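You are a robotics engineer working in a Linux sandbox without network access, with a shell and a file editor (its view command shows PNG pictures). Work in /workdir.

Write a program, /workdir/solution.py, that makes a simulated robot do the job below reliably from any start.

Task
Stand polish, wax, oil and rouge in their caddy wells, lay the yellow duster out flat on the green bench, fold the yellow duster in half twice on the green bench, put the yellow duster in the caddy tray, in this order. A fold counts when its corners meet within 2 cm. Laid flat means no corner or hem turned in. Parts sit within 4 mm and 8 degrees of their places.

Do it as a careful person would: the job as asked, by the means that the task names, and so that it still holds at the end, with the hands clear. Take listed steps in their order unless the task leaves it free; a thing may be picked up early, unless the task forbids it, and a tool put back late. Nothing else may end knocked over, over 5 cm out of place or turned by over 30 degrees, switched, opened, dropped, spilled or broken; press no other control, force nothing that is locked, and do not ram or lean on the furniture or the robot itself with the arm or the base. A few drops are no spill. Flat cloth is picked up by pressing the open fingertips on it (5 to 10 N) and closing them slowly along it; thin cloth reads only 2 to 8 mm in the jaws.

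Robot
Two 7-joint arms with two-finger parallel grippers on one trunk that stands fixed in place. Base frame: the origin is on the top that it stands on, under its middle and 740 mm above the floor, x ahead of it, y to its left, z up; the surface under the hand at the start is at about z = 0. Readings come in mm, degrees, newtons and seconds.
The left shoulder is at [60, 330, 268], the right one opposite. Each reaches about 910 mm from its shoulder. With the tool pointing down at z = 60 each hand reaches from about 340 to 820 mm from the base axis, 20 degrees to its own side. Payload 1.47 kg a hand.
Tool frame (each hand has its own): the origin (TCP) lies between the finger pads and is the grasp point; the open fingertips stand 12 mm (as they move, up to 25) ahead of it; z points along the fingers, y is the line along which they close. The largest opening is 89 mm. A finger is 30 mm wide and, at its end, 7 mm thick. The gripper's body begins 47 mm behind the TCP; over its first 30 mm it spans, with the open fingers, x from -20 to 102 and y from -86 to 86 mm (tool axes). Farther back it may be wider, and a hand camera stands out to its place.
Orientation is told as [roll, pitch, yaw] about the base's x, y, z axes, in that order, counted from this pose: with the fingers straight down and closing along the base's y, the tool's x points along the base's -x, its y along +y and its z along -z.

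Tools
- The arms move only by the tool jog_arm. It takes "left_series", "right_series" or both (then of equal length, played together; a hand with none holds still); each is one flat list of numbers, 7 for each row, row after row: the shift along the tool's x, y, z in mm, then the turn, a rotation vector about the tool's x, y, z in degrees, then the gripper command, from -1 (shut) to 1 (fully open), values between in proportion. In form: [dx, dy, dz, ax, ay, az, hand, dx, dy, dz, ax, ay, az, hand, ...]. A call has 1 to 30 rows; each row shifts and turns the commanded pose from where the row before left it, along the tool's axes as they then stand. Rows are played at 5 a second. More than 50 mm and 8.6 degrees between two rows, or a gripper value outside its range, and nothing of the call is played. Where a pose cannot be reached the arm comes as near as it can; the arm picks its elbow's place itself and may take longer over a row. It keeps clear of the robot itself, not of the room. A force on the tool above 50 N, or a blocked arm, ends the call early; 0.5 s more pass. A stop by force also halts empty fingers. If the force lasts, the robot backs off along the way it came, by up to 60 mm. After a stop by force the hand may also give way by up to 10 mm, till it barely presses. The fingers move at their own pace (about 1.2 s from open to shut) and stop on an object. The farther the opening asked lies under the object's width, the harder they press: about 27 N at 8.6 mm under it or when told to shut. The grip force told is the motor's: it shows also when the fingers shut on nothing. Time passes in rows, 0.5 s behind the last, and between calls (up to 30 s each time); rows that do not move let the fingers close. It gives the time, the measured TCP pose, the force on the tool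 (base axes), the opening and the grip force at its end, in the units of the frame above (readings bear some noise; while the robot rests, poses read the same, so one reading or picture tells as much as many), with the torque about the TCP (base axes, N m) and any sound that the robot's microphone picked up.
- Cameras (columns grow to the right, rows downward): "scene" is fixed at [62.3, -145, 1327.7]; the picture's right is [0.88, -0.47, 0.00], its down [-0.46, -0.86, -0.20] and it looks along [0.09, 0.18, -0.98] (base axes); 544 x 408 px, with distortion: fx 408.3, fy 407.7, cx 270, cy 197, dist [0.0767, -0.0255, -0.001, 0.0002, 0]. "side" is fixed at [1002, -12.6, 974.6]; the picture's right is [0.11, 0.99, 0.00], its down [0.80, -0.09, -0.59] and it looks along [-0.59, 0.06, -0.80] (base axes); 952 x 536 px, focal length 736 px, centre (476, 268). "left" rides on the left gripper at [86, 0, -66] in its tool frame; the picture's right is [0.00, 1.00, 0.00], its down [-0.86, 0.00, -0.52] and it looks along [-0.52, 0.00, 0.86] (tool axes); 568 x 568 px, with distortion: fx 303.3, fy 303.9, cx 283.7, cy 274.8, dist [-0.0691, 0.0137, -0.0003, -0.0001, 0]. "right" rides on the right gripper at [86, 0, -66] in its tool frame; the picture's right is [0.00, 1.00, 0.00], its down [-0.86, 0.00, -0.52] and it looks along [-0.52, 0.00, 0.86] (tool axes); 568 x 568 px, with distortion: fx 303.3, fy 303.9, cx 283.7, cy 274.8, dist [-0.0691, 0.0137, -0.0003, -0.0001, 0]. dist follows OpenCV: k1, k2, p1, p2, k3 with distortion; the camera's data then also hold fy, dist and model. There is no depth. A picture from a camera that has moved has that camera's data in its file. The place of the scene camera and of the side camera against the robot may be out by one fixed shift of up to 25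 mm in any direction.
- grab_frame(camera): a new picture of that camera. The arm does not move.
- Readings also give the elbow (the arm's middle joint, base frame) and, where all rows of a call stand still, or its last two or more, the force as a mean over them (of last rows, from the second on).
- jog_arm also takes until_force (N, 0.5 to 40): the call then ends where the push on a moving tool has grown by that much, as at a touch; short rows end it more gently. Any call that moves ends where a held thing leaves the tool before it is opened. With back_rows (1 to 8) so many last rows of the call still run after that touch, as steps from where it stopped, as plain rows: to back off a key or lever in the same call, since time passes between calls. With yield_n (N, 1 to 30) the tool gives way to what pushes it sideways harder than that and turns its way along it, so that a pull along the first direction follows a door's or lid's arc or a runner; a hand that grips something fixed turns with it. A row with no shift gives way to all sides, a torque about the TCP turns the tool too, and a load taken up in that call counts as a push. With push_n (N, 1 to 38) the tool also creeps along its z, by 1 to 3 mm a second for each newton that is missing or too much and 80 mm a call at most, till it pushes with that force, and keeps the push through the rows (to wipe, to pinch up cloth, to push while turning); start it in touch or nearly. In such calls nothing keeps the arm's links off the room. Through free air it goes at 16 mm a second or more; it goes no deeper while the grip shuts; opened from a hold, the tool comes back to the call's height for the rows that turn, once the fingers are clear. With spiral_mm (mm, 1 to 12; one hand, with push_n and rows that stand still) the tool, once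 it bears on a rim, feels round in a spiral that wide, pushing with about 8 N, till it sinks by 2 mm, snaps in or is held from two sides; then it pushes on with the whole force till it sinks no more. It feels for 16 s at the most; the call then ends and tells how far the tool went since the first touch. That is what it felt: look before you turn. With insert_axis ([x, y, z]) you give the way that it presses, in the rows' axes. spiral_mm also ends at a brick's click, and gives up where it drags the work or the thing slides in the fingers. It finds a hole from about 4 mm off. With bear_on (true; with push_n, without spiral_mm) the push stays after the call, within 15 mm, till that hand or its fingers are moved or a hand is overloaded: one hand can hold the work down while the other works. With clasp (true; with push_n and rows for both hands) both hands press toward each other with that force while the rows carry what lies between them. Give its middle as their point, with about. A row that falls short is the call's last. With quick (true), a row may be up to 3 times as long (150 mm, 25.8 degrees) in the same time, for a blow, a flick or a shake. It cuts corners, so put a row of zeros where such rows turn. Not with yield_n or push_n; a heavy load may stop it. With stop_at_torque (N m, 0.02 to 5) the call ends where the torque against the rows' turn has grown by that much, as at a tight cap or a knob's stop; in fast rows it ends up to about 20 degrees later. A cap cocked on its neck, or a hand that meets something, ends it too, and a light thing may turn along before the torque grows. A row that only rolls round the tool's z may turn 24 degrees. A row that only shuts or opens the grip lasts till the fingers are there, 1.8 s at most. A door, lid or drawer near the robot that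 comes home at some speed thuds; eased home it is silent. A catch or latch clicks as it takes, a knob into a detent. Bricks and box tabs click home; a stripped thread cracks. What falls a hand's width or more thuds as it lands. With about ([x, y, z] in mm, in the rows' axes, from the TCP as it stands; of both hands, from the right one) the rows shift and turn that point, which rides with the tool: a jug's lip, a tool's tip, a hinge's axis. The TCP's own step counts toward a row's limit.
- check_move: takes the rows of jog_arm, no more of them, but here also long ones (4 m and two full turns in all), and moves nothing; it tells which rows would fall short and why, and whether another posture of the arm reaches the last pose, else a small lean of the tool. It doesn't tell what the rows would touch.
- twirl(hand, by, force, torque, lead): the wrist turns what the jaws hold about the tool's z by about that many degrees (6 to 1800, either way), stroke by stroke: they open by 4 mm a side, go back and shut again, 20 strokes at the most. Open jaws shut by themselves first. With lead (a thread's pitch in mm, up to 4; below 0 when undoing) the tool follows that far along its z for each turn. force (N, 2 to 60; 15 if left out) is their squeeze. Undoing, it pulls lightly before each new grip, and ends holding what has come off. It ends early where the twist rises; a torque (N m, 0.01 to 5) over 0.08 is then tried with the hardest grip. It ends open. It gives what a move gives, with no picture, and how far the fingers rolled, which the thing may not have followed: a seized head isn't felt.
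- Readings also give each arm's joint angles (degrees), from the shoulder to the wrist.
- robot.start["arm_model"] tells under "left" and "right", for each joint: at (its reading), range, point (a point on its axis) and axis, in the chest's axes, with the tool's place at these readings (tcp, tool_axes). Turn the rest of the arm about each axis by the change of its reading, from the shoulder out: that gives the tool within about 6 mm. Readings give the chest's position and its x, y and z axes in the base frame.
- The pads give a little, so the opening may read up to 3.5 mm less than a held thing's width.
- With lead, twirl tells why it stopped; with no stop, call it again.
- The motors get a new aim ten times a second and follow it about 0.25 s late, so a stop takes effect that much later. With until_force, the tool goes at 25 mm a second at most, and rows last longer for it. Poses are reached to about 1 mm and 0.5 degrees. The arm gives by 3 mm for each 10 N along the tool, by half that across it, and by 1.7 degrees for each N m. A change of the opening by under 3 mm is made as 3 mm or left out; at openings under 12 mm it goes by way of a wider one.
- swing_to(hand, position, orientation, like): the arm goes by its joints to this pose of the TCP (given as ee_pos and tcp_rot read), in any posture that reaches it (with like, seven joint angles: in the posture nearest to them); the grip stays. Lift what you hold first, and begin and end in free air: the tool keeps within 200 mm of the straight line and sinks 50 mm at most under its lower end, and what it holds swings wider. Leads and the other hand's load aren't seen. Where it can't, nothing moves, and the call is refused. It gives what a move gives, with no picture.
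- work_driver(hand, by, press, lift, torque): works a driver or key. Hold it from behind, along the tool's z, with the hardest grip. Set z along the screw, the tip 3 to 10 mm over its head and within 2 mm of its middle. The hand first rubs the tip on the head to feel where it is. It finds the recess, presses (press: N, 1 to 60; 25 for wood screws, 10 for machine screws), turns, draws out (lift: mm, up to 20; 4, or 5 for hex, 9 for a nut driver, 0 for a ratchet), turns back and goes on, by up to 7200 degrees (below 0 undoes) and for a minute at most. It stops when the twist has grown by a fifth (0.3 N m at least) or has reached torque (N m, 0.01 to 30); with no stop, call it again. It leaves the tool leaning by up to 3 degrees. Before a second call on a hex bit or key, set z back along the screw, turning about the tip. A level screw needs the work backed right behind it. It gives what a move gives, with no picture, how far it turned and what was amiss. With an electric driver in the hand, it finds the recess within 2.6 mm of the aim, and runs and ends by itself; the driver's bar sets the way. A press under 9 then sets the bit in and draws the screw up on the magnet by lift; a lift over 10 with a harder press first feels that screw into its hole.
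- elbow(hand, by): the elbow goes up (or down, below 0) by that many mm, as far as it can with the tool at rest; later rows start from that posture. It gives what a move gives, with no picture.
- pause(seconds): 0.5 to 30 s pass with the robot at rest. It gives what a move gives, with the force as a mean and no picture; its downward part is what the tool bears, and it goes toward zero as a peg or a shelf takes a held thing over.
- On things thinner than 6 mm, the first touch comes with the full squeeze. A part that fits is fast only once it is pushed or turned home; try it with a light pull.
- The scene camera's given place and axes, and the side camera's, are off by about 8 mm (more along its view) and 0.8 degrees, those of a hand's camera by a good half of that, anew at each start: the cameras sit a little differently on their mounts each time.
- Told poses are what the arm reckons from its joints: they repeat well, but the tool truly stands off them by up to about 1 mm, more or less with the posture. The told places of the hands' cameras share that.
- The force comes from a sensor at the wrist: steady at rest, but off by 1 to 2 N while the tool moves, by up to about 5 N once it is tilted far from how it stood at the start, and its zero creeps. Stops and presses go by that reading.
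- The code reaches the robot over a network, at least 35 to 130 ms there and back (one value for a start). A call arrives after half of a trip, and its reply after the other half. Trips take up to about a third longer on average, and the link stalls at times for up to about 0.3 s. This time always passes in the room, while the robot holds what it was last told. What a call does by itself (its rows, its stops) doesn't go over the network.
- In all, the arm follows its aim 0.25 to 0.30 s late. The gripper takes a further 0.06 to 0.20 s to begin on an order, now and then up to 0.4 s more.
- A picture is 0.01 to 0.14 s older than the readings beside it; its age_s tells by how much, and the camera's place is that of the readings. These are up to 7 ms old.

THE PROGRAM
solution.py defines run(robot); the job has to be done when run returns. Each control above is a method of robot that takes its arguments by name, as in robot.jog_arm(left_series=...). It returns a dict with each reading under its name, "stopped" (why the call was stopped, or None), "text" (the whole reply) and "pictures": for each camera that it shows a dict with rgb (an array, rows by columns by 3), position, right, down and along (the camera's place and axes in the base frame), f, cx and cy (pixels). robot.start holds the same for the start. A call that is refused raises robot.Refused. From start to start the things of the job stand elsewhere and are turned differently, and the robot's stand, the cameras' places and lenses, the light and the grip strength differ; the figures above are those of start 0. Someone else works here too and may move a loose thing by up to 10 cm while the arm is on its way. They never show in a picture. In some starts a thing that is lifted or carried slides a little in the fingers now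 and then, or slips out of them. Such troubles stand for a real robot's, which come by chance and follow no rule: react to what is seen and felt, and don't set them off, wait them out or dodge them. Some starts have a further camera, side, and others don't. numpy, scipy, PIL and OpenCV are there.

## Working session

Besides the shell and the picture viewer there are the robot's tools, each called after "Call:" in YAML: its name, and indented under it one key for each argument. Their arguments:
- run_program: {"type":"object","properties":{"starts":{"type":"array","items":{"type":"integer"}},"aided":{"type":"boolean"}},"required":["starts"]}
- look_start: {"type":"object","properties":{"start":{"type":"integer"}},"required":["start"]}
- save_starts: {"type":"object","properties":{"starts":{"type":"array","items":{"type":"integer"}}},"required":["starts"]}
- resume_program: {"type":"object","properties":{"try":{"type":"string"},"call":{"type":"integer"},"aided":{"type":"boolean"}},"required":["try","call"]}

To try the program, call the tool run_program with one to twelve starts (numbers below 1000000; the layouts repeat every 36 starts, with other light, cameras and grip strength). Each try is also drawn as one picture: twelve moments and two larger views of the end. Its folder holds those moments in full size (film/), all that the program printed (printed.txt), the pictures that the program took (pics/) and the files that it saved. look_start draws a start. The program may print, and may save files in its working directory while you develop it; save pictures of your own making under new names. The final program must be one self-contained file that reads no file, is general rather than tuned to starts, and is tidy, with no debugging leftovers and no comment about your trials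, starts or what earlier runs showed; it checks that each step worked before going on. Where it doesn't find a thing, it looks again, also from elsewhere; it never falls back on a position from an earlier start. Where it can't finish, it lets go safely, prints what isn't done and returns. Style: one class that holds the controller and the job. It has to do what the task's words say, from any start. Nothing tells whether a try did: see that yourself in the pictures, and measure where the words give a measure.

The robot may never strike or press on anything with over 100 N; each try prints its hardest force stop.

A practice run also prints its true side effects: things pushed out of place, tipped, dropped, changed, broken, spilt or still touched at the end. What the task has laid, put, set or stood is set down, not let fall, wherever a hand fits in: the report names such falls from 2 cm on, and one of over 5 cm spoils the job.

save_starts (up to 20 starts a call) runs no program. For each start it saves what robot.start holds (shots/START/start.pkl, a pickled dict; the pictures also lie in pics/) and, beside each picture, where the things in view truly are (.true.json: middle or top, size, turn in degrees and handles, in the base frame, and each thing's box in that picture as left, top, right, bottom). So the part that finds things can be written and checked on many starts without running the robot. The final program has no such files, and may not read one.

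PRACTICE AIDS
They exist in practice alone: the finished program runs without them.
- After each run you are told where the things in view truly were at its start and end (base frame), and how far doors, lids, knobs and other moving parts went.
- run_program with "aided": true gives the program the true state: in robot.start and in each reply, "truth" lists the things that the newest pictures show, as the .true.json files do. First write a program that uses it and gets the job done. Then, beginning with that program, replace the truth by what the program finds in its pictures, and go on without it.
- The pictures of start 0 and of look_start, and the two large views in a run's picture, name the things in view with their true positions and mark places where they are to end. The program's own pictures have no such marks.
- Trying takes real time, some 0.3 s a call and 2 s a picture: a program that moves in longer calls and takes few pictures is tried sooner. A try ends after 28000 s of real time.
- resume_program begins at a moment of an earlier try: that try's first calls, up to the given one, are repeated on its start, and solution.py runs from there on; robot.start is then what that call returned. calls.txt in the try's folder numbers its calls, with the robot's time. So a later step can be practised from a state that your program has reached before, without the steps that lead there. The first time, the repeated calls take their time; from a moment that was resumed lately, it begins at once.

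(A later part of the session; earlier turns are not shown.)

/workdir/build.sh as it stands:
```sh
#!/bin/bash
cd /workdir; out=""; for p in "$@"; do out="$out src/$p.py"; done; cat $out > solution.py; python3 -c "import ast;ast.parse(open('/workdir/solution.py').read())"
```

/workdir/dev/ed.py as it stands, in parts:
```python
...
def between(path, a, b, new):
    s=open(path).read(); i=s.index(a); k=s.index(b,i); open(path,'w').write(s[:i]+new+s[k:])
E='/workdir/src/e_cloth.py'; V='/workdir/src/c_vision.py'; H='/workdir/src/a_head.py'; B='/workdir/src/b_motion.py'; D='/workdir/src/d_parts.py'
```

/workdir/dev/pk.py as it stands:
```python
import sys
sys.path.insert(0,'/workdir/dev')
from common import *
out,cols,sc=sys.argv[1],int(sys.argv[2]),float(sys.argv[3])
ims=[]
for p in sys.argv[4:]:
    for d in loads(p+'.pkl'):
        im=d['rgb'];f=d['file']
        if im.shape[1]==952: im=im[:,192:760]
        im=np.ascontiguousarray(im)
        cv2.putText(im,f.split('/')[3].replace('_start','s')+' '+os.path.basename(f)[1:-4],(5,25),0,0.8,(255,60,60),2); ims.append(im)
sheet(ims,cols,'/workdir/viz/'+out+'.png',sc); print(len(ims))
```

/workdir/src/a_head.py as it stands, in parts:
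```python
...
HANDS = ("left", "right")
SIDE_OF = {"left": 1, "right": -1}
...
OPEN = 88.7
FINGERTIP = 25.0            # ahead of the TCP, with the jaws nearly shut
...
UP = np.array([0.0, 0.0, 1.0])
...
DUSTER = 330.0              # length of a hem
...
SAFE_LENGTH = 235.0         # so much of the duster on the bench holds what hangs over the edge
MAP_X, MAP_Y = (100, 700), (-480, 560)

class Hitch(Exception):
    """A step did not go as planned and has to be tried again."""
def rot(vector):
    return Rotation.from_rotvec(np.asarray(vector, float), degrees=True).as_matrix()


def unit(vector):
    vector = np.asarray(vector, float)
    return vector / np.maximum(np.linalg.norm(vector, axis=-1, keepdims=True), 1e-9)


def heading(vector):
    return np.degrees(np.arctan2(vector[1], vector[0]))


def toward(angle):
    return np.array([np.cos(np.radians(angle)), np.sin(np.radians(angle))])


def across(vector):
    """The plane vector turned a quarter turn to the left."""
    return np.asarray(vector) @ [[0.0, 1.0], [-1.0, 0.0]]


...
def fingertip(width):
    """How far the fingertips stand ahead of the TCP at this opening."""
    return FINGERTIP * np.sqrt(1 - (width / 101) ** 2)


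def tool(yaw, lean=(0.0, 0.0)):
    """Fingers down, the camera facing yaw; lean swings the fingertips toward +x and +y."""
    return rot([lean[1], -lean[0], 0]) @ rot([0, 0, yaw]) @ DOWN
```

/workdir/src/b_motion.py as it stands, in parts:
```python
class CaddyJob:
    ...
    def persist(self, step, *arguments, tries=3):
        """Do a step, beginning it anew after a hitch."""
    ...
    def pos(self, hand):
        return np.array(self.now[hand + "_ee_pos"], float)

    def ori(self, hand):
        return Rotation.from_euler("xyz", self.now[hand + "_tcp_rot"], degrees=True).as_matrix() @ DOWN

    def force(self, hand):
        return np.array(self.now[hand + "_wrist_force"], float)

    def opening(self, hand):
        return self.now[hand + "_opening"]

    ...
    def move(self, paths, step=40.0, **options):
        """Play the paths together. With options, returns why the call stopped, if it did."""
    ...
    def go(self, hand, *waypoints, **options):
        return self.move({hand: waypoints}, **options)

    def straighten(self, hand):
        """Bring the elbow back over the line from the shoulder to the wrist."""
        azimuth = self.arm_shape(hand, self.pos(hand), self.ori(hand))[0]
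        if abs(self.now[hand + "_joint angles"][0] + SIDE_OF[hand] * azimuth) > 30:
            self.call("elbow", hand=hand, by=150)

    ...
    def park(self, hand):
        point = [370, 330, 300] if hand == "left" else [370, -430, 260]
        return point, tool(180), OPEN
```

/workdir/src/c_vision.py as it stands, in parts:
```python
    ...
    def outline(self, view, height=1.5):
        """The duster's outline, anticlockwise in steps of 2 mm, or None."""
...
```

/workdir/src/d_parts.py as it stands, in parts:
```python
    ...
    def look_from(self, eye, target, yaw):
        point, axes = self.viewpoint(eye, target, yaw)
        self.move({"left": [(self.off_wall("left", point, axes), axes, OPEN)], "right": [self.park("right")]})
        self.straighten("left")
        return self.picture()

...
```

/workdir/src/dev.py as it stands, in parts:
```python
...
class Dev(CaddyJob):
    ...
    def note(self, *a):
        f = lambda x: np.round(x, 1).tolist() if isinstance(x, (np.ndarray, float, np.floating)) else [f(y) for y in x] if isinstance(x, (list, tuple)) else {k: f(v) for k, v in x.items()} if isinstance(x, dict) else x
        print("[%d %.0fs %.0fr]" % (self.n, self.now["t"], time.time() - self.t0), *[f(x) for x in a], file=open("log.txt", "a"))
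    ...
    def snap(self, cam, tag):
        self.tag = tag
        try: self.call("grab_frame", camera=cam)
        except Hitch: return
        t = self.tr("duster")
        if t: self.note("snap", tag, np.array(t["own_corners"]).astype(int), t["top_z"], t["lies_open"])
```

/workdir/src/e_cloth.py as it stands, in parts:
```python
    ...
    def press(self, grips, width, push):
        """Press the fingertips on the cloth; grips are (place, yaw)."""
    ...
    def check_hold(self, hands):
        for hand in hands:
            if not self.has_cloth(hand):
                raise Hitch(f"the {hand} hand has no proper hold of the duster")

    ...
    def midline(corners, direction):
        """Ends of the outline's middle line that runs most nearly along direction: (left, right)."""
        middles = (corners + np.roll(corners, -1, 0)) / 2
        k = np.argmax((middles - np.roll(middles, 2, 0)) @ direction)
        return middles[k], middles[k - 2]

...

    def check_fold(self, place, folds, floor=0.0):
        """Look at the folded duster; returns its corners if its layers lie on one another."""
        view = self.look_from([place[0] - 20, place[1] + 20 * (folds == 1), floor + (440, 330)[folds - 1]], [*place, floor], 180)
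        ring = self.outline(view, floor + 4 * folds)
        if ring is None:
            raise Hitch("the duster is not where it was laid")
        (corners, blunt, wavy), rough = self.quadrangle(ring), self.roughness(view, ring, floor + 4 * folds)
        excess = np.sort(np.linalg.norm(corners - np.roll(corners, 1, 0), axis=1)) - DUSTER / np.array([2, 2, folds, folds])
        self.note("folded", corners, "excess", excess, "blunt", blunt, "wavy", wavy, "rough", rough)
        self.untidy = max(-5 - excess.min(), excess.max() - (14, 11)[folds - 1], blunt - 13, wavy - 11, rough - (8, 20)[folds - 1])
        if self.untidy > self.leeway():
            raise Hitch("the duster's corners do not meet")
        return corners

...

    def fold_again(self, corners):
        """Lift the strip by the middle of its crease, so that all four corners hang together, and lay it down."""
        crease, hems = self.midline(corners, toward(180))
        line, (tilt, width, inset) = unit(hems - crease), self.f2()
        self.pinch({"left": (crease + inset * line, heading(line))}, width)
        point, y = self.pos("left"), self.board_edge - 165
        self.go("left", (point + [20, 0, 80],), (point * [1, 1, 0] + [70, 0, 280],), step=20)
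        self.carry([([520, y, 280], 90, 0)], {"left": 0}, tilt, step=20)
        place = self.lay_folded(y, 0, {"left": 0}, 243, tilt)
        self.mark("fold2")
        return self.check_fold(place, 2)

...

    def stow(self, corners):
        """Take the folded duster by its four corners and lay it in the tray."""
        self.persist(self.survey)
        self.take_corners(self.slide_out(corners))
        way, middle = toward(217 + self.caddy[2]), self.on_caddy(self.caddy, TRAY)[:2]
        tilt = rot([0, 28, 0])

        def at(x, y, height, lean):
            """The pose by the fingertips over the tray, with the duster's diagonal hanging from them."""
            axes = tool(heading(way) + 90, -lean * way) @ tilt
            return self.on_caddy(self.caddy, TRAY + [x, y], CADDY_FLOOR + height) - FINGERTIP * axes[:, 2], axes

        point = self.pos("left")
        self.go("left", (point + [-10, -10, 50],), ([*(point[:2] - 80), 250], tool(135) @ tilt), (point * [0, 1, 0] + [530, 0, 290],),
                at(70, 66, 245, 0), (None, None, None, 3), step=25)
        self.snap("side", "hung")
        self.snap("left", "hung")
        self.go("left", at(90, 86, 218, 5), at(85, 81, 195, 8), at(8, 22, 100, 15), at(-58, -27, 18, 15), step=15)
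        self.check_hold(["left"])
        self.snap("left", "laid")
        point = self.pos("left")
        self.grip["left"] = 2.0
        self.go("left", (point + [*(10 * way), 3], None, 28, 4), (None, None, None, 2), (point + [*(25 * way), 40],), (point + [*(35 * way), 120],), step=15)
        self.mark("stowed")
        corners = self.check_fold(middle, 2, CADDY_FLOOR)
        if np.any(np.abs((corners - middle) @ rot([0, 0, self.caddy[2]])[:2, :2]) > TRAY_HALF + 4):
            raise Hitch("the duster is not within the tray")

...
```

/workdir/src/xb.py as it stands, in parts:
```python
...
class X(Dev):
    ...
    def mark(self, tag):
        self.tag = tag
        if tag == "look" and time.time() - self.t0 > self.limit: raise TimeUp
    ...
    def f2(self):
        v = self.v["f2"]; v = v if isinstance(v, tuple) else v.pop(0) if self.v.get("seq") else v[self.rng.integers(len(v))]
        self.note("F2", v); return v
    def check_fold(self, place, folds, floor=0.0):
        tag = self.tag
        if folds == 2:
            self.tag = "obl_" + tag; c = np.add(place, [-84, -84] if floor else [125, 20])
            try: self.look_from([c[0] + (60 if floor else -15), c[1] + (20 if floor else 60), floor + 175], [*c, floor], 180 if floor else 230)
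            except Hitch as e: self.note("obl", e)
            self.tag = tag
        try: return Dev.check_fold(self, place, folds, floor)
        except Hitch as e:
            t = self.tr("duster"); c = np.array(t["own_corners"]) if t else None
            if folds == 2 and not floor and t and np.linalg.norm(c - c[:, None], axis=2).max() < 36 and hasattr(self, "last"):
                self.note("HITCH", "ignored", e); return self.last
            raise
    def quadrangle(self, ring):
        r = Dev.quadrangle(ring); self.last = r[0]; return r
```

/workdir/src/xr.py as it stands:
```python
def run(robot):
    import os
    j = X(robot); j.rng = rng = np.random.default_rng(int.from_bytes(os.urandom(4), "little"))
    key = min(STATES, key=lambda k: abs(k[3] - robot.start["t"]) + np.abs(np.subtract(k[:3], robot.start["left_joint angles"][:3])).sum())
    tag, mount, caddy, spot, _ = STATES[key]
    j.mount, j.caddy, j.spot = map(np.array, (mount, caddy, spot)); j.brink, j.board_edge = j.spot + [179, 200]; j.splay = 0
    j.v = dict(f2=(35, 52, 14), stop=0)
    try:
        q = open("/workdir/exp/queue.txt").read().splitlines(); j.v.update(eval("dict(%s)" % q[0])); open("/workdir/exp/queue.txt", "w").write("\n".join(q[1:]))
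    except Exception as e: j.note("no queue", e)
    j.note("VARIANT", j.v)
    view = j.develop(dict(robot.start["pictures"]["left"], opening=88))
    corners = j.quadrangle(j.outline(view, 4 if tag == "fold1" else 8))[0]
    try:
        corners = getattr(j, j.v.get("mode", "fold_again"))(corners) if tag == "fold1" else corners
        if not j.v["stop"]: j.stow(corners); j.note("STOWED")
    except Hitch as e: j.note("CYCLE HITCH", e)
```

View /workdir/viz/n2.png

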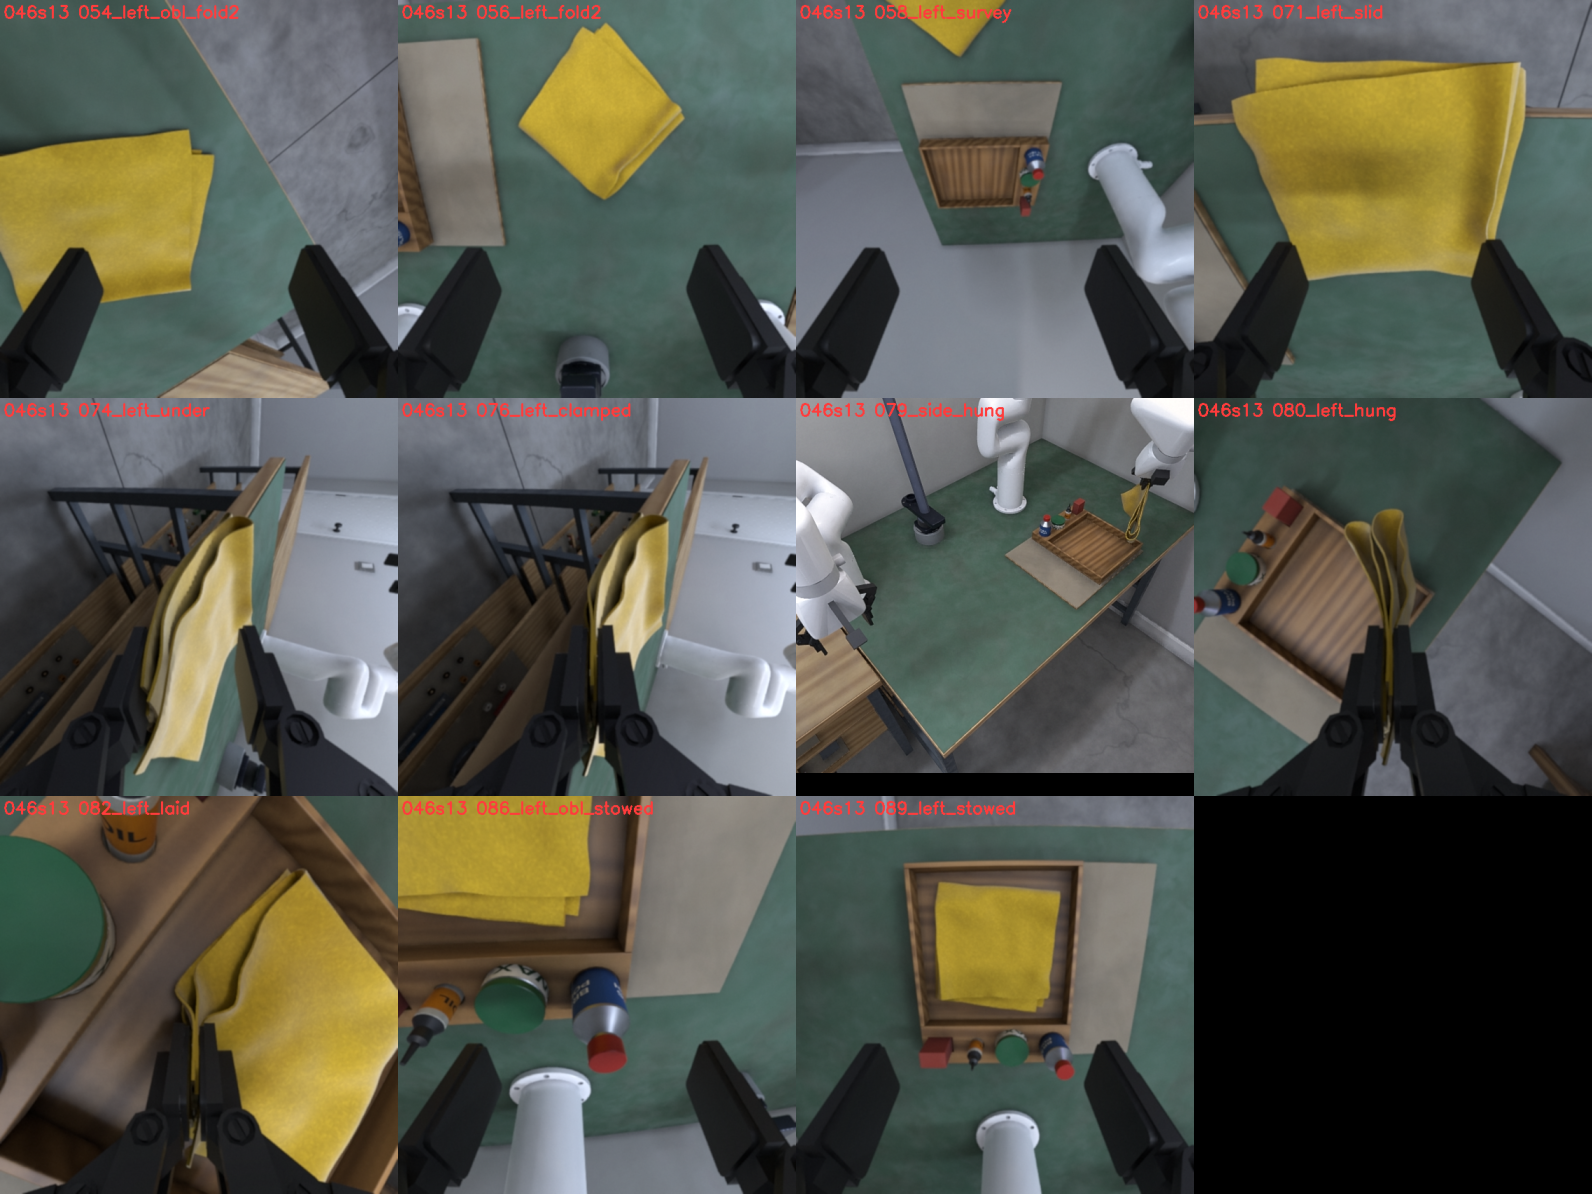

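```bash
cd /workdir; cp -r src exp/src_046; cat dev/ed.py; python3 - <<'EOF'
s=open('src/e_cloth.py').read()
a=s.index('    def fold_again(self, corners):'); b=s.index('    def stow(self, corners):')
new='''    def turn_strip(self, corners):
        """Turn the strip to the left and slide it until one end reaches over the bench's edge; returns its near corners."""
        goal, twist = np.array([self.brink + OVERHANG - DUSTER / 2, self.board_edge - 115]), dict.fromkeys(HANDS, 0)
        near, far = self.midline(corners, toward(90))
        for _ in range(3):
            line = unit(near - far)
            middle, angle = near - DUSTER / 2 * line, heading(line) % 360
            if abs(angle - 180) < 3 and np.all(np.abs(middle - goal) < [6, 20]):
                return sorted(corners, key=lambda corner: corner[0])[:2]
            self.press({hand: (middle + (12 + 105 * SIDE_OF[hand]) * line, angle) for hand in HANDS}, 80, 6)
            turns = np.linspace(angle, 180, 2 + int(abs(180 - angle) // 8))[1:]
            centres = np.linspace(middle, [goal[0] - 25, middle[1]], len(turns) + 1)[1:] if len(turns) > 3 else [middle] * len(turns)
            self.move({hand: [([*(centre + (12 + 105 * SIDE_OF[hand]) * toward(turn)), self.pos(hand)[2]], tool(turn))
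                              for centre, turn in (*zip(centres, turns), (goal, 180), (goal, 180))] for hand in HANDS}, step=11, push_n=6)
            self.persist(self.lift_off, HANDS)
            self.move({"right": [([480, -300, 200],)], "left": [([*self.pos("left")[:2], 200],)]})
            self.mark("turned")
            corners, blunt, wavy = self.quadrangle(self.ring_at(goal, 4, 440)[1])
            near, far = self.midline(corners, toward(180))
            self.note("turned", corners, blunt, wavy)
        raise Hitch("the folded duster would not slide to the bench's edge")

    @staticmethod
    def sideways(hand, tip, width, roll=0, tilt=63):
        """A pose that points at the other hand's side, by its lower fingertip; roll turns the jaws over toward the robot."""
        side, upright = SIDE_OF[hand], np.cos(np.radians(roll))
        axes = rot([0, 0, -15 * side * upright]) @ tool(180 - side * roll, (0, -side * tilt))
        return tip + axes @ [0, side * upright * width / 2, -fingertip(width)], axes, width

    def take_corners(self, edges):
        """Take overhanging corners by their faces, the lower finger coming up from beneath; edges are their y."""
        def at(hand, back, height, width):
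            tip = [self.brink + 20 + 0.26 * back, edges[hand] + SIDE_OF[hand] * (0.97 * back - 40), height]
            return self.sideways(hand, tip, width)

        self.move({hand: [([self.brink + 30, y + 40 * SIDE_OF[hand], 150], *at(hand, 0, 0, OPEN)[1:]), at(hand, 55, 20, OPEN)]
                   for hand, y in edges.items()})
        for hand in edges:
            self.straighten(hand)
        if self.move({hand: [at(hand, 55, -50, OPEN), at(hand, 0, -50, OPEN), (*at(hand, 0, -25, 70), 3), (*at(hand, 4, 3, 40), 3)]
                      for hand in edges}, step=10, until_force=8):
            self.move({hand: [(self.pos(hand) + [30, 30 * SIDE_OF[hand], 0],)] for hand in edges}, step=10, yield_n=10)
            raise Hitch("a hand met something at the bench's edge")
        self.snap("left", "under")
        self.move({hand: [(*at(hand, 4, 3, 0), 5), (None, None, None, 3)] for hand in edges})
        self.note("pinched", [(hand, self.pos(hand), self.force(hand), self.opening(hand)) for hand in edges])
        self.snap("left", "clamped")
        self.check_hold(edges)

    def fold_again(self, corners):
        """Take the strip's far corners and lay them on its near ones."""
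        near = dict(zip(HANDS, sorted(self.turn_strip(corners), key=lambda corner: -corner[1])))
        line = -across(unit(near["left"] - near["right"]))
        self.take_corners({hand: (near[hand] + DUSTER * line)[1] for hand in HANDS})
        height, short, tilt, low = self.f2()
        paths, ends = {}, {}
        for hand in HANDS:
            start = self.pos(hand) + FINGERTIP * self.ori(hand)[:, 2]
            span = 2 * ((start[:2] - near[hand]) @ line) - DUSTER - short
            paths[hand] = []
            for angle in np.arange(20, 181, 20):
                cos, sin = toward(angle)
                ends[hand] = start - np.r_[span * (1 - cos) / 2 * line, 0] + (height * sin + low * angle / 180) * UP
                paths[hand].append((*self.sideways(hand, ends[hand], 0, angle + 12 * sin, np.interp(angle, (100, 170), (63, tilt))), 3))
        self.move({hand: path[:5] for hand, path in paths.items()})
        self.snap("side", "over")
        self.move({hand: path[5:] for hand, path in paths.items()})
        self.check_hold(HANDS)
        self.snap("side", "laid")
        self.snap("left", "laid")
        self.grip.update(dict.fromkeys(HANDS, 2.0))
        self.move({hand: [(*self.sideways(hand, ends[hand] + [0, SIDE_OF[hand] * out, up], 22, 180, tilt), rows)
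                          for out, up, rows in ((0, 0, 4), (45, 3, 5), (70, 40, 2), (100, 150, 3))] for hand in HANDS})
        self.move({"right": [self.park("right")]})
        self.mark("fold2")
        return self.check_fold(np.mean(list(near.values()), 0) + DUSTER / 4 * line, 2)

    # ---------------------------------------------------------------- putting it in the tray

    def slide_out(self, corners):
        """Turn the folded duster and slide it until its loose hems reach over the bench's edge; returns y of its four corners."""
        middle = corners.mean(0)
        diagonal = corners[np.argmax(corners @ toward(135))] - middle
        half = np.linalg.norm(diagonal) / np.sqrt(2)
        self.press({"left": (middle, 135 + heading(diagonal))}, 80, 6)
        goal = np.array([self.brink + OVERHANG - half, self.board_edge - 150, self.pos("left")[2]])
        self.go("left", ([middle[0] + 40, *goal[1:]], tool(180), None, 14), (goal, None, None, 10), (None, None, None, 2), push_n=6)
        self.persist(self.lift_off, ["left"])
        self.snap("left", "slid")
        return goal[1] + half

'''
s=s[:a]+new+s[b:]
s=s.replace('self.take_corners(self.slide_out(corners))','self.take_corners({"left": self.slide_out(corners)})')
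s=s.replace('''        view = self.look_from([place[0] - 20, place[1] + 20 * (folds == 1), floor + (440, 330)[folds - 1]], [*place, floor], 180)
        ring = self.outline(view, floor + 4 * folds)
        if ring is None:
            raise Hitch("the duster is not where it was laid")
''','''        view, ring = self.ring_at(place, floor + 4 * folds, (440, 330)[folds - 1])
''')
s=s.replace('''    def check_fold(self, place''','''    def ring_at(self, place, height, distance):
        """A picture of the folded duster from above, and its outline."""
        view = self.look_from([place[0] - 20, place[1], height + distance], [*place, height], 180)
        ring = self.outline(view, height)
        if ring is None:
            raise Hitch("the duster is not where it was laid")
        return view, ring

    def check_fold(self, place''')
open('src/e_cloth.py','w').write(s)
h=open('src/a_head.py').read()
h=h.replace('MAP_X, MAP_Y','OVERHANG = 41.0             # so far a corner reaches over the bench\'s edge to be taken by its faces\nMAP_X, MAP_Y',1)
open('src/a_head.py','w').write(h)
x=open('src/xb.py').read()
x=x.replace('[-84, -84] if floor else [125, 20])','[-84, -84] if floor else [-80, 80])').replace('[c[0] + (60 if floor else -15), c[1] + (20 if floor else 60), floor + 175], [*c, floor], 180 if floor else 230','[c[0] + 60, c[1] + 20, floor + 175], [*c, floor], 180')
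open('src/xb.py','w').write(x)
EOF
sed -i 's/f2=(35, 52, 14)/f2=(105, 0, 35, 10)/' src/xr.py; grep -n "def look_from" -A22 src/*.py | head -40
./build.sh a_head b_motion c_vision c2_parts d_parts e_cloth dev xb xs xr
echo 'f2=(105,0,35,10),stop=0' > exp/queue.txt
```

```text
def sub(path, old, new, count=1):
    s=open(path).read(); assert s.count(old)>=1, (path, old); open(path,'w').write(s.replace(old,new,count))
def between(path, a, b, new):
    s=open(path).read(); i=s.index(a); k=s.index(b,i); open(path,'w').write(s[:i]+new+s[k:])
E='/workdir/src/e_cloth.py'; V='/workdir/src/c_vision.py'; H='/workdir/src/a_head.py'; B='/workdir/src/b_motion.py'; D='/workdir/src/d_parts.py'
src/d_parts.py:14:    def look_from(self, eye, target, yaw):
src/d_parts.py-15-        point, axes = self.viewpoint(eye, target, yaw)
src/d_parts.py-16-        self.move({"left": [(self.off_wall("left", point, axes), axes, OPEN)], "right": [self.park("right")]})
src/d_parts.py-17-        self.straighten("left")
src/d_parts.py-18-        return self.picture()
src/d_parts.py-19-
src/d_parts.py-20-    def survey(self, wide=False):
src/d_parts.py-21-        """Pictures of the bench from three sides, or more; finds the caddy in them."""
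src/d_parts.py-22-        self.mark("survey")
src/d_parts.py-23-        stands = [([400, -60, 420], [380, 180, 30], 90), ([560, 230, 410], [370, 190, 30], 180), ([400, 420, 420], [390, 200, 30], 270)]
src/d_parts.py-24-        if wide:
src/d_parts.py-25-            stands += [([380, 260, 520], [380, 400, 30], 90), ([380, 120, 480], [380, -60, 30], 270), ([350, 150, 480], [420, 120, 30], 30)]
src/d_parts.py-26-        views = [self.look_from(*stand) for stand in stands]
src/d_parts.py-27-        for guess in (self.caddy, *map(self.find_caddy, views)):
src/d_parts.py-28-            if guess is None:
src/d_parts.py-29-                continue
src/d_parts.py-30-            caddy, mount, share = self.fit_caddy(views, guess, calibrate=self.caddy is None)
src/d_parts.py-31-            self.note("caddy", caddy, mount, 100 * share)
src/d_parts.py-32-            if share > 0.5:
src/d_parts.py-33-                if self.caddy is None:
src/d_parts.py-34-                    near = self.look_from(self.on_caddy(caddy, [20, 0], 250), self.on_caddy(caddy, [-80, 0]), 200)
src/d_parts.py-35-                    self.mount = mount
src/d_parts.py-36-                    caddy, self.mount, _ = self.fit_caddy([*views, near], caddy, calibrate=True, reaches=(6, 4, 3, 2, 2))
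```

Call:
resume_program:
  try: "025_start13"
  call: 184
  aided: true

```text
start 13: the program ran to its end; ended at 465 s after 14 calls; force stops 0; side effects: duster is still touched; picture: runs/047_start13/film.png
truly, at the start (base frame, mm): small oil bottle middle [512.0, 170.0, 53.0], turned 90.0 degrees; brass polish bottle middle [366.0, 156.0, 57.0], turned -159.0 degrees; wax tin middle [533.0, 103.0, 30.0], turned -108.0 degrees; red rouge bar middle [438.0, 134.0, 44.0], turned -45.0 degrees; yellow duster middle [378.0, -71.0, 21.0], its own corners [[414.0, -21.0, 2.0], [493.0, -63.0, 1.0], [342.0, -51.0, 44.0], [289.0, -4.0, 1.0]], 22% lying open; green bench top [200.0, 195.0, 0.0], turned -90.0 degrees; caddy tray top [429.0, 351.0, 14.0], turned 90.0 degrees; oak polishing caddy middle [400.0, 351.0, 25.0], turned 90.0 degrees; polishing board middle [400.0, 295.0, 5.0], turned 90.0 degrees
truly, at the end (base frame, mm): small oil bottle middle [291.0, 381.0, 58.0], turned -166.0 degrees; brass polish bottle middle [290.0, 266.0, 62.0], turned -9.0 degrees; wax tin middle [292.0, 328.0, 39.0], turned 55.0 degrees; red rouge bar middle [292.0, 436.0, 49.0], turned 90.0 degrees; yellow duster middle [472.0, 10.0, 0.0], its own corners [[641.0, 87.0, -4.0], [307.0, 85.0, 3.0], [305.0, 86.0, 1.0], [621.0, 75.0, -15.0]], 51% lying open; green bench top [200.0, 195.0, 0.0], turned -90.0 degrees; caddy tray top [429.0, 351.0, 14.0], turned 90.0 degrees; polishing board middle [400.0, 295.0, 5.0], turned 90.0 degrees; oak polishing caddy middle [400.0, 351.0, 25.0], turned 90.0 degrees
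```

```bash
cd /workdir; cat runs/047_start13/log.txt; cat runs/047_start13/printed.txt | tail; cat runs/047_start13/moves.txt | cut -c1-330
```

```text
[0 430s 0r] VARIANT {'f2': [105, 0, 35, 10], 'stop': 0}
[11 453s 101r] TRUE turned [[621, 90, -30], [307, 85, 3], [305, 86, 1], [616, 87, -32]] 8.0 50.0 max 317.5
[11 453s 101r] turned [[305.0, -80.0], [603.0, -77.4], [605.0, 89.5], [305.5, 86.4]] 3.7 3.3
[14 465s 132r] CYCLE HITCH a hand met something at the bench's edge
1 433.1 jog_arm None ([485.1, 36.8, 129.7], [51.1, 15.7, -17.6, 115.0, 6.4, 49.7, -60.6], [153.1, 241.1, 536.0], 79.6, [0.0, 0.1, 0.1]) ([482.6, -173.1, 128.3], [48.0, 4.7, -27.9, 129.6, 3.2, 46.2, 108.7], [125.0, -294.0, 556.1], 80.6, [-0.4, -0.2, 0.1])
2 434.5 jog_arm None ([483.6, 36.7, 48.5], [49.0, 24.3, -14.8, 118.0, 10.0, 38.6, -62.9], [180.1, 212.9, 513.9], 79.6, [0.1, 0.2, -0.3]) ([481.6, -174.5, 48.6], [48.4, 15.8, -27.6, 132.7, 13.2, 33.9, 101.2], [161.1, -253.1, 537.1], 80.6, [-0.4, -0.1, 0.2])
3 436.8 jog_arm None ([484.5, 36.6, 20.7], [47.9, 28.0, -13.5, 117.9, 11.2, 35.1, -63.9], [191.0, 203.1, 503.0], 79.6, [0.0, 0.2, 0.1]) ([482.2, -172.6, 20.3], [46.6, 20.3, -25.0, 132.5, 17.2, 30.1, 98.6], [177.0, -238.8, 526.1], 80.6, [-0.5, -0.2, 0.1])
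4 438.6 jog_arm None ([486.0, 35.6, 17.3], [47.6, 28.6, -13.2, 117.6, 11.4, 34.8, -64.1], [194.0, 200.9, 500.9], 80.3, [-1.1, 1.1, 6.6]) ([484.6, -172.1, 17.7], [46.3, 21.1, -24.8, 131.7, 17.5, 30.3, 98.4], [180.2, -236.9, 524.1], 80.3, [-0.7, -0.7, 6.2])
5 445.3 jog_arm None ([348.0, -19.5, 17.2], [78.3, 21.3, -26.5, 132.3, 19.2, 29.3, 36.3], [113.2, 187.9, 524.0], 80.6, [-0.3, -1.5, 5.3]) ([558.5, -18.2, 17.8], [35.3, 38.3, -3.6, 99.5, 2.8, 41.9, 30.3], [243.9, -204.1, 464.9], 80.3, [-0.8, -2.1, 6.0])
6 446.6 jog_arm None ([354.6, 1.6, 17.0], [76.8, 19.6, -27.1, 134.9, 18.9, 28.2, 34.0], [116.0, 197.0, 528.0], 80.6, [-0.4, -1.5, 5.8]) ([564.1, 2.4, 17.8], [36.4, 41.0, -3.4, 94.7, 2.7, 44.0, 31.7], [248.9, -195.1, 455.2], 80.3, [-0.9, -2.0, 6.3])
7 447.7 jog_arm None ([353.7, 3.5, 86.2], [80.7, 8.4, -32.6, 134.3, 6.9, 38.7, 42.8], [101.9, 249.1, 550.9], 79.6, [0.1, 0.1, -0.3]) ([562.8, 2.0, 85.1], [36.3, 34.1, -3.4, 93.9, 2.2, 51.8, 31.9], [228.9, -208.9, 481.0], 79.6, [-0.4, -0.4, -0.5])
8 450.2 jog_arm None ([354.8, 3.2, 199.9], [79.9, -4.6, -31.2, 126.2, -3.1, 57.6, 50.1], [91.0, 314.0, 564.1], 79.6, [0.1, 0.2, -0.1]) ([479.0, -298.7, 201.5], [19.1, -8.1, -14.3, 130.2, -2.4, 57.4, 6.1], [72.8, -338.9, 565.0], 79.6, [-0.6, -0.1, 0.0])
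9 452.0 jog_arm None ([386.1, 3.1, 359.0], [82.3, -12.6, -28.2, 109.9, -18.2, 73.5, 58.4], [82.0, 352.0, 563.9], 88.9, [0.0, 0.3, -0.3]) ([369.1, -430.0, 261.0], [10.3, -32.7, -23.3, 138.7, -12.9, 72.2, -5.7], [-52.0, -372.1, 541.0], 88.6, [0.1, -0.1, 0.0])
10 453.0 elbow None ([386.0, 3.1, 358.5], [82.3, -12.6, -28.2, 109.9, -18.2, 73.5, 58.4], [82.0, 352.0, 563.9], 88.9, [0.0, 0.2, -0.2]) ([369.6, -429.6, 260.8], [10.4, -32.5, -23.3, 138.6, -12.9, 72.3, -5.7], [-51.0, -370.9, 541.1], 88.6, [0.0, -0.2, -0.1])
12 456.8 jog_arm None ([629.0, 89.6, 65.3], [27.2, 59.6, -36.9, 79.5, 87.7, 98.2, -47.8], [318.1, 232.8, 380.1], 88.9, [0.8, 0.2, 0.1]) ([629.8, -86.1, 64.0], [13.4, 54.2, -14.0, 79.6, 72.2, 85.6, -45.5], [323.0, -280.0, 397.9], 88.6, [-0.8, -0.2, 1.2])
13 463.5 jog_arm stopped in row 18 (right hand): the force on the tool changed by as much as was asked; the commanded pose now lies on the row's line, as far along as the tool got ([615.6, 43.2, 11.1], [29.7, 64.0, -32.5, 79.2, 90.5, 92.1, -49.7], [320.2, 215.0, 357.0], 60.1, [1.8, 0.8, 0.5]) ([615.5, -41.9, 6.1], [16.7, 59.3, -
14 465.2 jog_arm None ([645.1, 72.4, 11.2], [23.8, 68.6, -32.3, 69.5, 89.2, 94.7, -47.0], [335.9, 239.0, 334.2], 40.0, [0.3, 0.4, -0.2]) ([644.4, -66.2, 8.5], [12.8, 64.5, -11.6, 69.9, 73.3, 83.3, -45.3], [342.1, -277.0, 348.0], 39.6, [-1.3, 0.1, 1.1])
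```

```bash
cd /workdir; sed -n '/^13 /p' runs/047_start13/moves.txt; tail -5 runs/047_start13/calls.txt | cut -c1-600; ls runs/047_start13/film; python3 - <<'EOF'
from PIL import Image
import glob
fs=sorted(glob.glob('/workdir/runs/047_start13/film/*'))
print([(f,Image.open(f).size) for f in fs[-4:]])
EOF
```

```text
13 463.5 jog_arm stopped in row 18 (right hand): the force on the tool changed by as much as was asked; the commanded pose now lies on the row's line, as far along as the tool got ([615.6, 43.2, 11.1], [29.7, 64.0, -32.5, 79.2, 90.5, 92.1, -49.7], [320.2, 215.0, 357.0], 60.1, [1.8, 0.8, 0.5]) ([615.5, -41.9, 6.1], [16.7, 59.3, -11.4, 79.9, 75.5, 79.0, -48.6], [329.0, -259.9, 374.0], 61.6, [2.7, -2.8, -4.1])
194 453.0 s elbow
195 453.2 s grab_frame
196 456.8 s jog_arm
197 463.5 s jog_arm
198 465.2 s jog_arm
00_429s.png
01_429s.png
02_429s.png
03_452s.png
04_452s.png
05_452s.png
06_452s.png
07_452s.png
08_452s.png
09_465s.png
10_465s.png
11_465s.png
[('/workdir/runs/047_start13/film/08_452s.png', (640, 400)), ('/workdir/runs/047_start13/film/09_465s.png', (640, 400)), ('/workdir/runs/047_start13/film/10_465s.png', (640, 400)), ('/workdir/runs/047_start13/film/11_465s.png', (640, 400))]
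```

View /workdir/runs/047_start13/film.png

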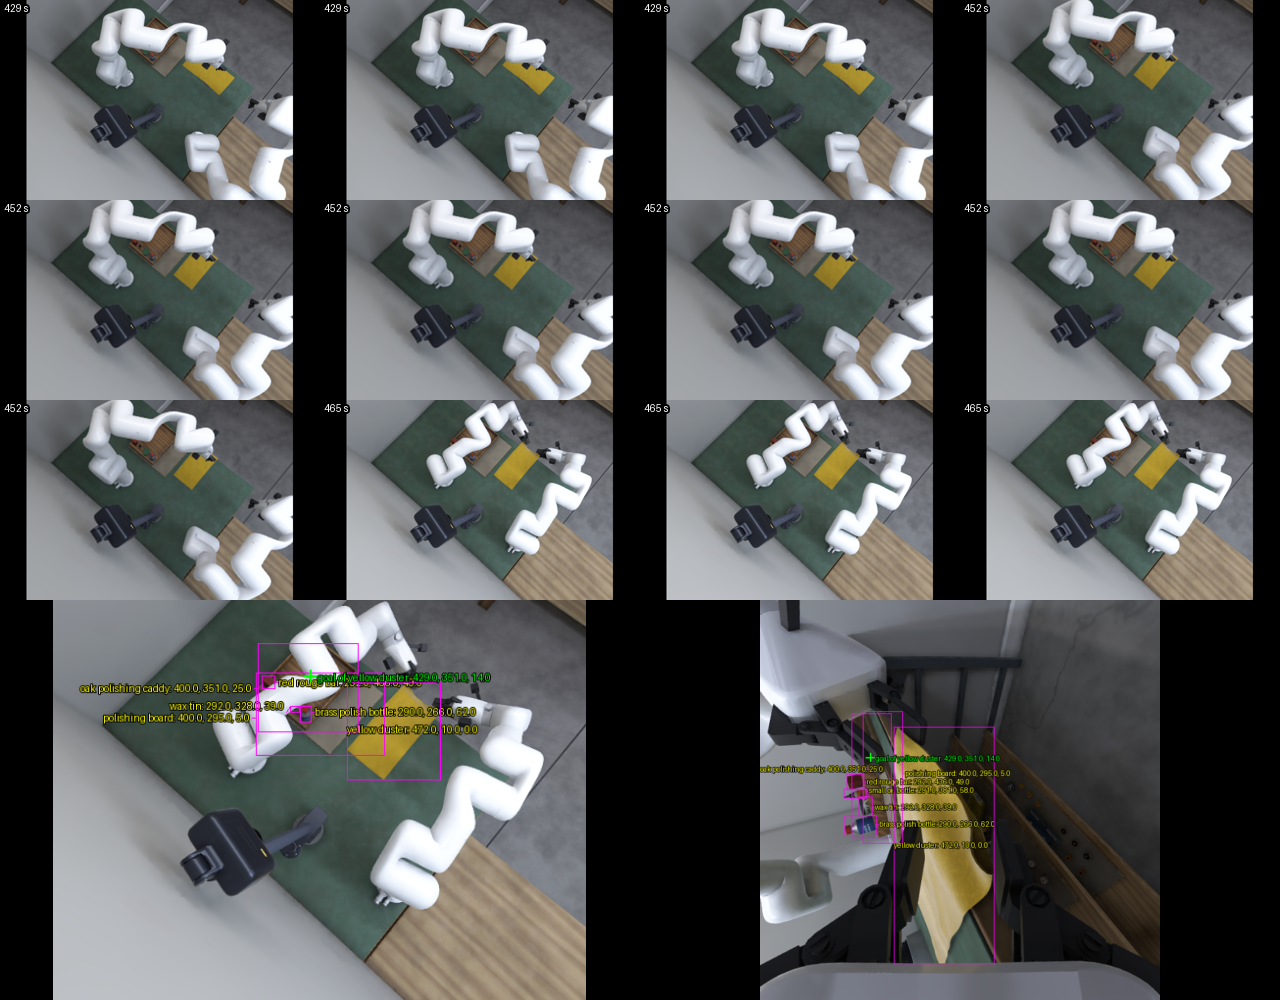

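```bash
cd /workdir; python3 - <<'EOF'
import sys; sys.path.insert(0,'dev')
from ed import *
between(E,'        def at(hand, back, height, width):','        self.note("pinched", [(hand, self.pos(hand), self.force(hand), self.opening(hand)) for hand in edges])','''        def at(hand, out, inset, height, width, roll):
            return self.sideways(hand, [self.brink + out, edges[hand] - SIDE_OF[hand] * inset, height], width, roll)

        self.move({hand: [at(hand, 30, -30, 110, OPEN, 0), at(hand, 34, -14, 20, OPEN, -20)] for hand in edges})
        for hand in edges:
            self.straighten(hand)
        scoop = (34, -14, -60, OPEN, -20), (20, 40, -60, OPEN, -20), (22, 40, -30, 70, -20), (26, 36, 3, 40, 0)
        if self.move({hand: [at(hand, *stage) for stage in scoop] for hand in edges}, step=10, until_force=12):
            self.move({hand: [(self.pos(hand) + [30, 30 * SIDE_OF[hand], 0],)] for hand in edges}, step=10, yield_n=10)
            raise Hitch("a hand met something at the bench's edge")
        self.snap("left", "under")
        self.move({hand: [(*at(hand, 26, 36, 3, 0, 0), 5), (None, None, None, 3)] for hand in edges})
''')
EOF
./build.sh a_head b_motion c_vision c2_parts d_parts e_cloth dev xb xs xr
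echo 'f2=(105,0,35,10),stop=0' > exp/queue.txt
```

```text
(no output)
```

Call:
resume_program:
  try: "025_start13"
  call: 184
  aided: true

```text
start 13: the program ran to its end; ended at 479 s after 19 calls; force stops 0; side effects: duster is still touched; picture: runs/048_start13/film.png
truly, at the start (base frame, mm): small oil bottle middle [512.0, 170.0, 53.0], turned 90.0 degrees; brass polish bottle middle [366.0, 156.0, 57.0], turned -159.0 degrees; wax tin middle [533.0, 103.0, 30.0], turned -108.0 degrees; red rouge bar middle [438.0, 134.0, 44.0], turned -45.0 degrees; yellow duster middle [378.0, -71.0, 21.0], its own corners [[414.0, -21.0, 2.0], [493.0, -63.0, 1.0], [342.0, -51.0, 44.0], [289.0, -4.0, 1.0]], 22% lying open; green bench top [200.0, 195.0, 0.0], turned -90.0 degrees; caddy tray top [429.0, 351.0, 14.0], turned 90.0 degrees; oak polishing caddy middle [400.0, 351.0, 25.0], turned 90.0 degrees; polishing board middle [400.0, 295.0, 5.0], turned 90.0 degrees
truly, at the end (base frame, mm): small oil bottle middle [291.0, 381.0, 58.0], turned -166.0 degrees; brass polish bottle middle [290.0, 266.0, 62.0], turned -9.0 degrees; wax tin middle [292.0, 328.0, 39.0], turned 55.0 degrees; red rouge bar middle [292.0, 436.0, 49.0], turned 90.0 degrees; yellow duster middle [388.0, 8.0, 22.0], its own corners [[327.0, 73.0, 93.0], [307.0, 83.0, 3.0], [305.0, 84.0, 1.0], [325.0, 68.0, 92.0]], 26% lying open; green bench top [200.0, 195.0, 0.0], turned -90.0 degrees; caddy tray top [429.0, 351.0, 14.0], turned 90.0 degrees; polishing board middle [400.0, 295.0, 5.0], turned 90.0 degrees; oak polishing caddy middle [400.0, 351.0, 25.0], turned 90.0 degrees
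```

```bash
cd /workdir; cat runs/048_start13/log.txt; cat runs/048_start13/printed.txt | tail; tail -n +11 runs/048_start13/moves.txt | cut -c1-430;  python3 dev/pk.py n2 4 0.7 '048_start13/p*'
```

```text
[0 430s 0r] VARIANT {'f2': [105, 0, 35, 10], 'stop': 0}
[7 448s 80r] AGAIN lift_off stopped in row 2 (right hand): the held thing left the tool; the commanded pose is now the measured one
[11 454s 94r] TRUE turned [[621, 88, -30], [307, 83, 3], [305, 84, 1], [617, 86, -32]] 7.0 50.0 max 317.5
[11 454s 95r] turned [[305.0, -81.8], [603.0, -77.0], [604.9, 87.6], [304.6, 84.3]] 3.1 3.0
[14 468s 130r] snap under [[637, 83, 24], [307, 83, 3], [305, 84, 1], [635, 82, 21]] 24.0 0.5
[15 470s 146r] pinched [['left', [627.4, 69.6, 14.3], [0.5, -2.4, 0.3], 2.9], ['right', [627.6, -64.9, 14.5], [-0.7, 2.7, 1.2], 2.9]]
[16 470s 148r] snap clamped [[637, 84, 23], [308, 83, 3], [305, 84, 1], [635, 82, 21]] 23.0 0.5
[16 470s 148r] F2 [105, 0, 35, 10]
[18 474s 179r] snap over [[437, 84, 134], [308, 83, 3], [305, 84, 1], [438, 80, 135]] 136.0 0.3
[19 478s 212r] ELBOW left [-108.1, 87.9, 313.9] [333.1, 62.3, 79.6]
[19 478s 212r] CYCLE HITCH the left hand fell short
12 458.3 jog_arm None ([641.4, 89.7, 60.8], [25.6, 61.1, -35.5, 76.6, 88.0, 96.8, -26.2], [322.9, 238.2, 371.9], 88.9, [0.5, 0.1, 0.0]) ([642.3, -86.0, 59.8], [13.3, 56.7, -14.6, 76.2, 73.5, 86.0, -24.5], [328.0, -280.0, 387.0], 88.9, [-0.6, 0.0, 1.5])
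13 467.6 jog_arm None ([625.2, 59.7, 30.3], [28.7, 63.5, -34.8, 77.8, 90.2, 94.9, -48.2], [321.0, 221.1, 359.9], 39.6, [0.5, 0.0, 0.0]) ([625.5, -56.0, 31.7], [14.8, 57.8, -11.6, 78.3, 73.6, 81.8, -46.2], [329.2, -270.0, 381.1], 40.0, [-0.8, 0.0, 1.5])
15 470.1 jog_arm None ([627.4, 69.6, 14.3], [27.0, 65.7, -34.1, 76.2, 90.2, 95.1, -49.3], [327.0, 227.1, 348.9], 2.9, [0.5, -2.4, 0.3]) ([627.6, -64.9, 14.5], [14.7, 60.5, -13.0, 76.6, 74.7, 82.9, -47.5], [334.1, -270.2, 368.1], 2.9, [-0.7, 2.7, 1.2])
17 474.3 jog_arm None ([440.6, 70.0, 122.7], [57.7, 11.0, -45.7, 142.7, 94.8, 64.6, -167.8], [141.0, 272.2, 548.9], 2.9, [0.7, -2.6, 0.1]) ([440.3, -67.1, 123.0], [21.1, 8.0, -7.8, 142.3, 91.8, 58.3, -168.0], [149.1, -303.0, 551.3], 2.9, [-0.5, 2.7, 1.3])
19 478.4 jog_arm None ([333.1, 62.3, 79.6], [135.0, 81.6, -93.1, 164.8, 125.1, 95.1, -175.5], [-108.1, 87.9, 313.9], 2.9, [0.7, -2.8, 0.5]) ([340.5, -58.4, 87.4], [133.0, 74.3, -94.8, 163.6, 123.2, 91.5, -175.1], [-93.0, -89.1, 352.0], 2.9, [-1.1, 3.5, 0.7])
4
```

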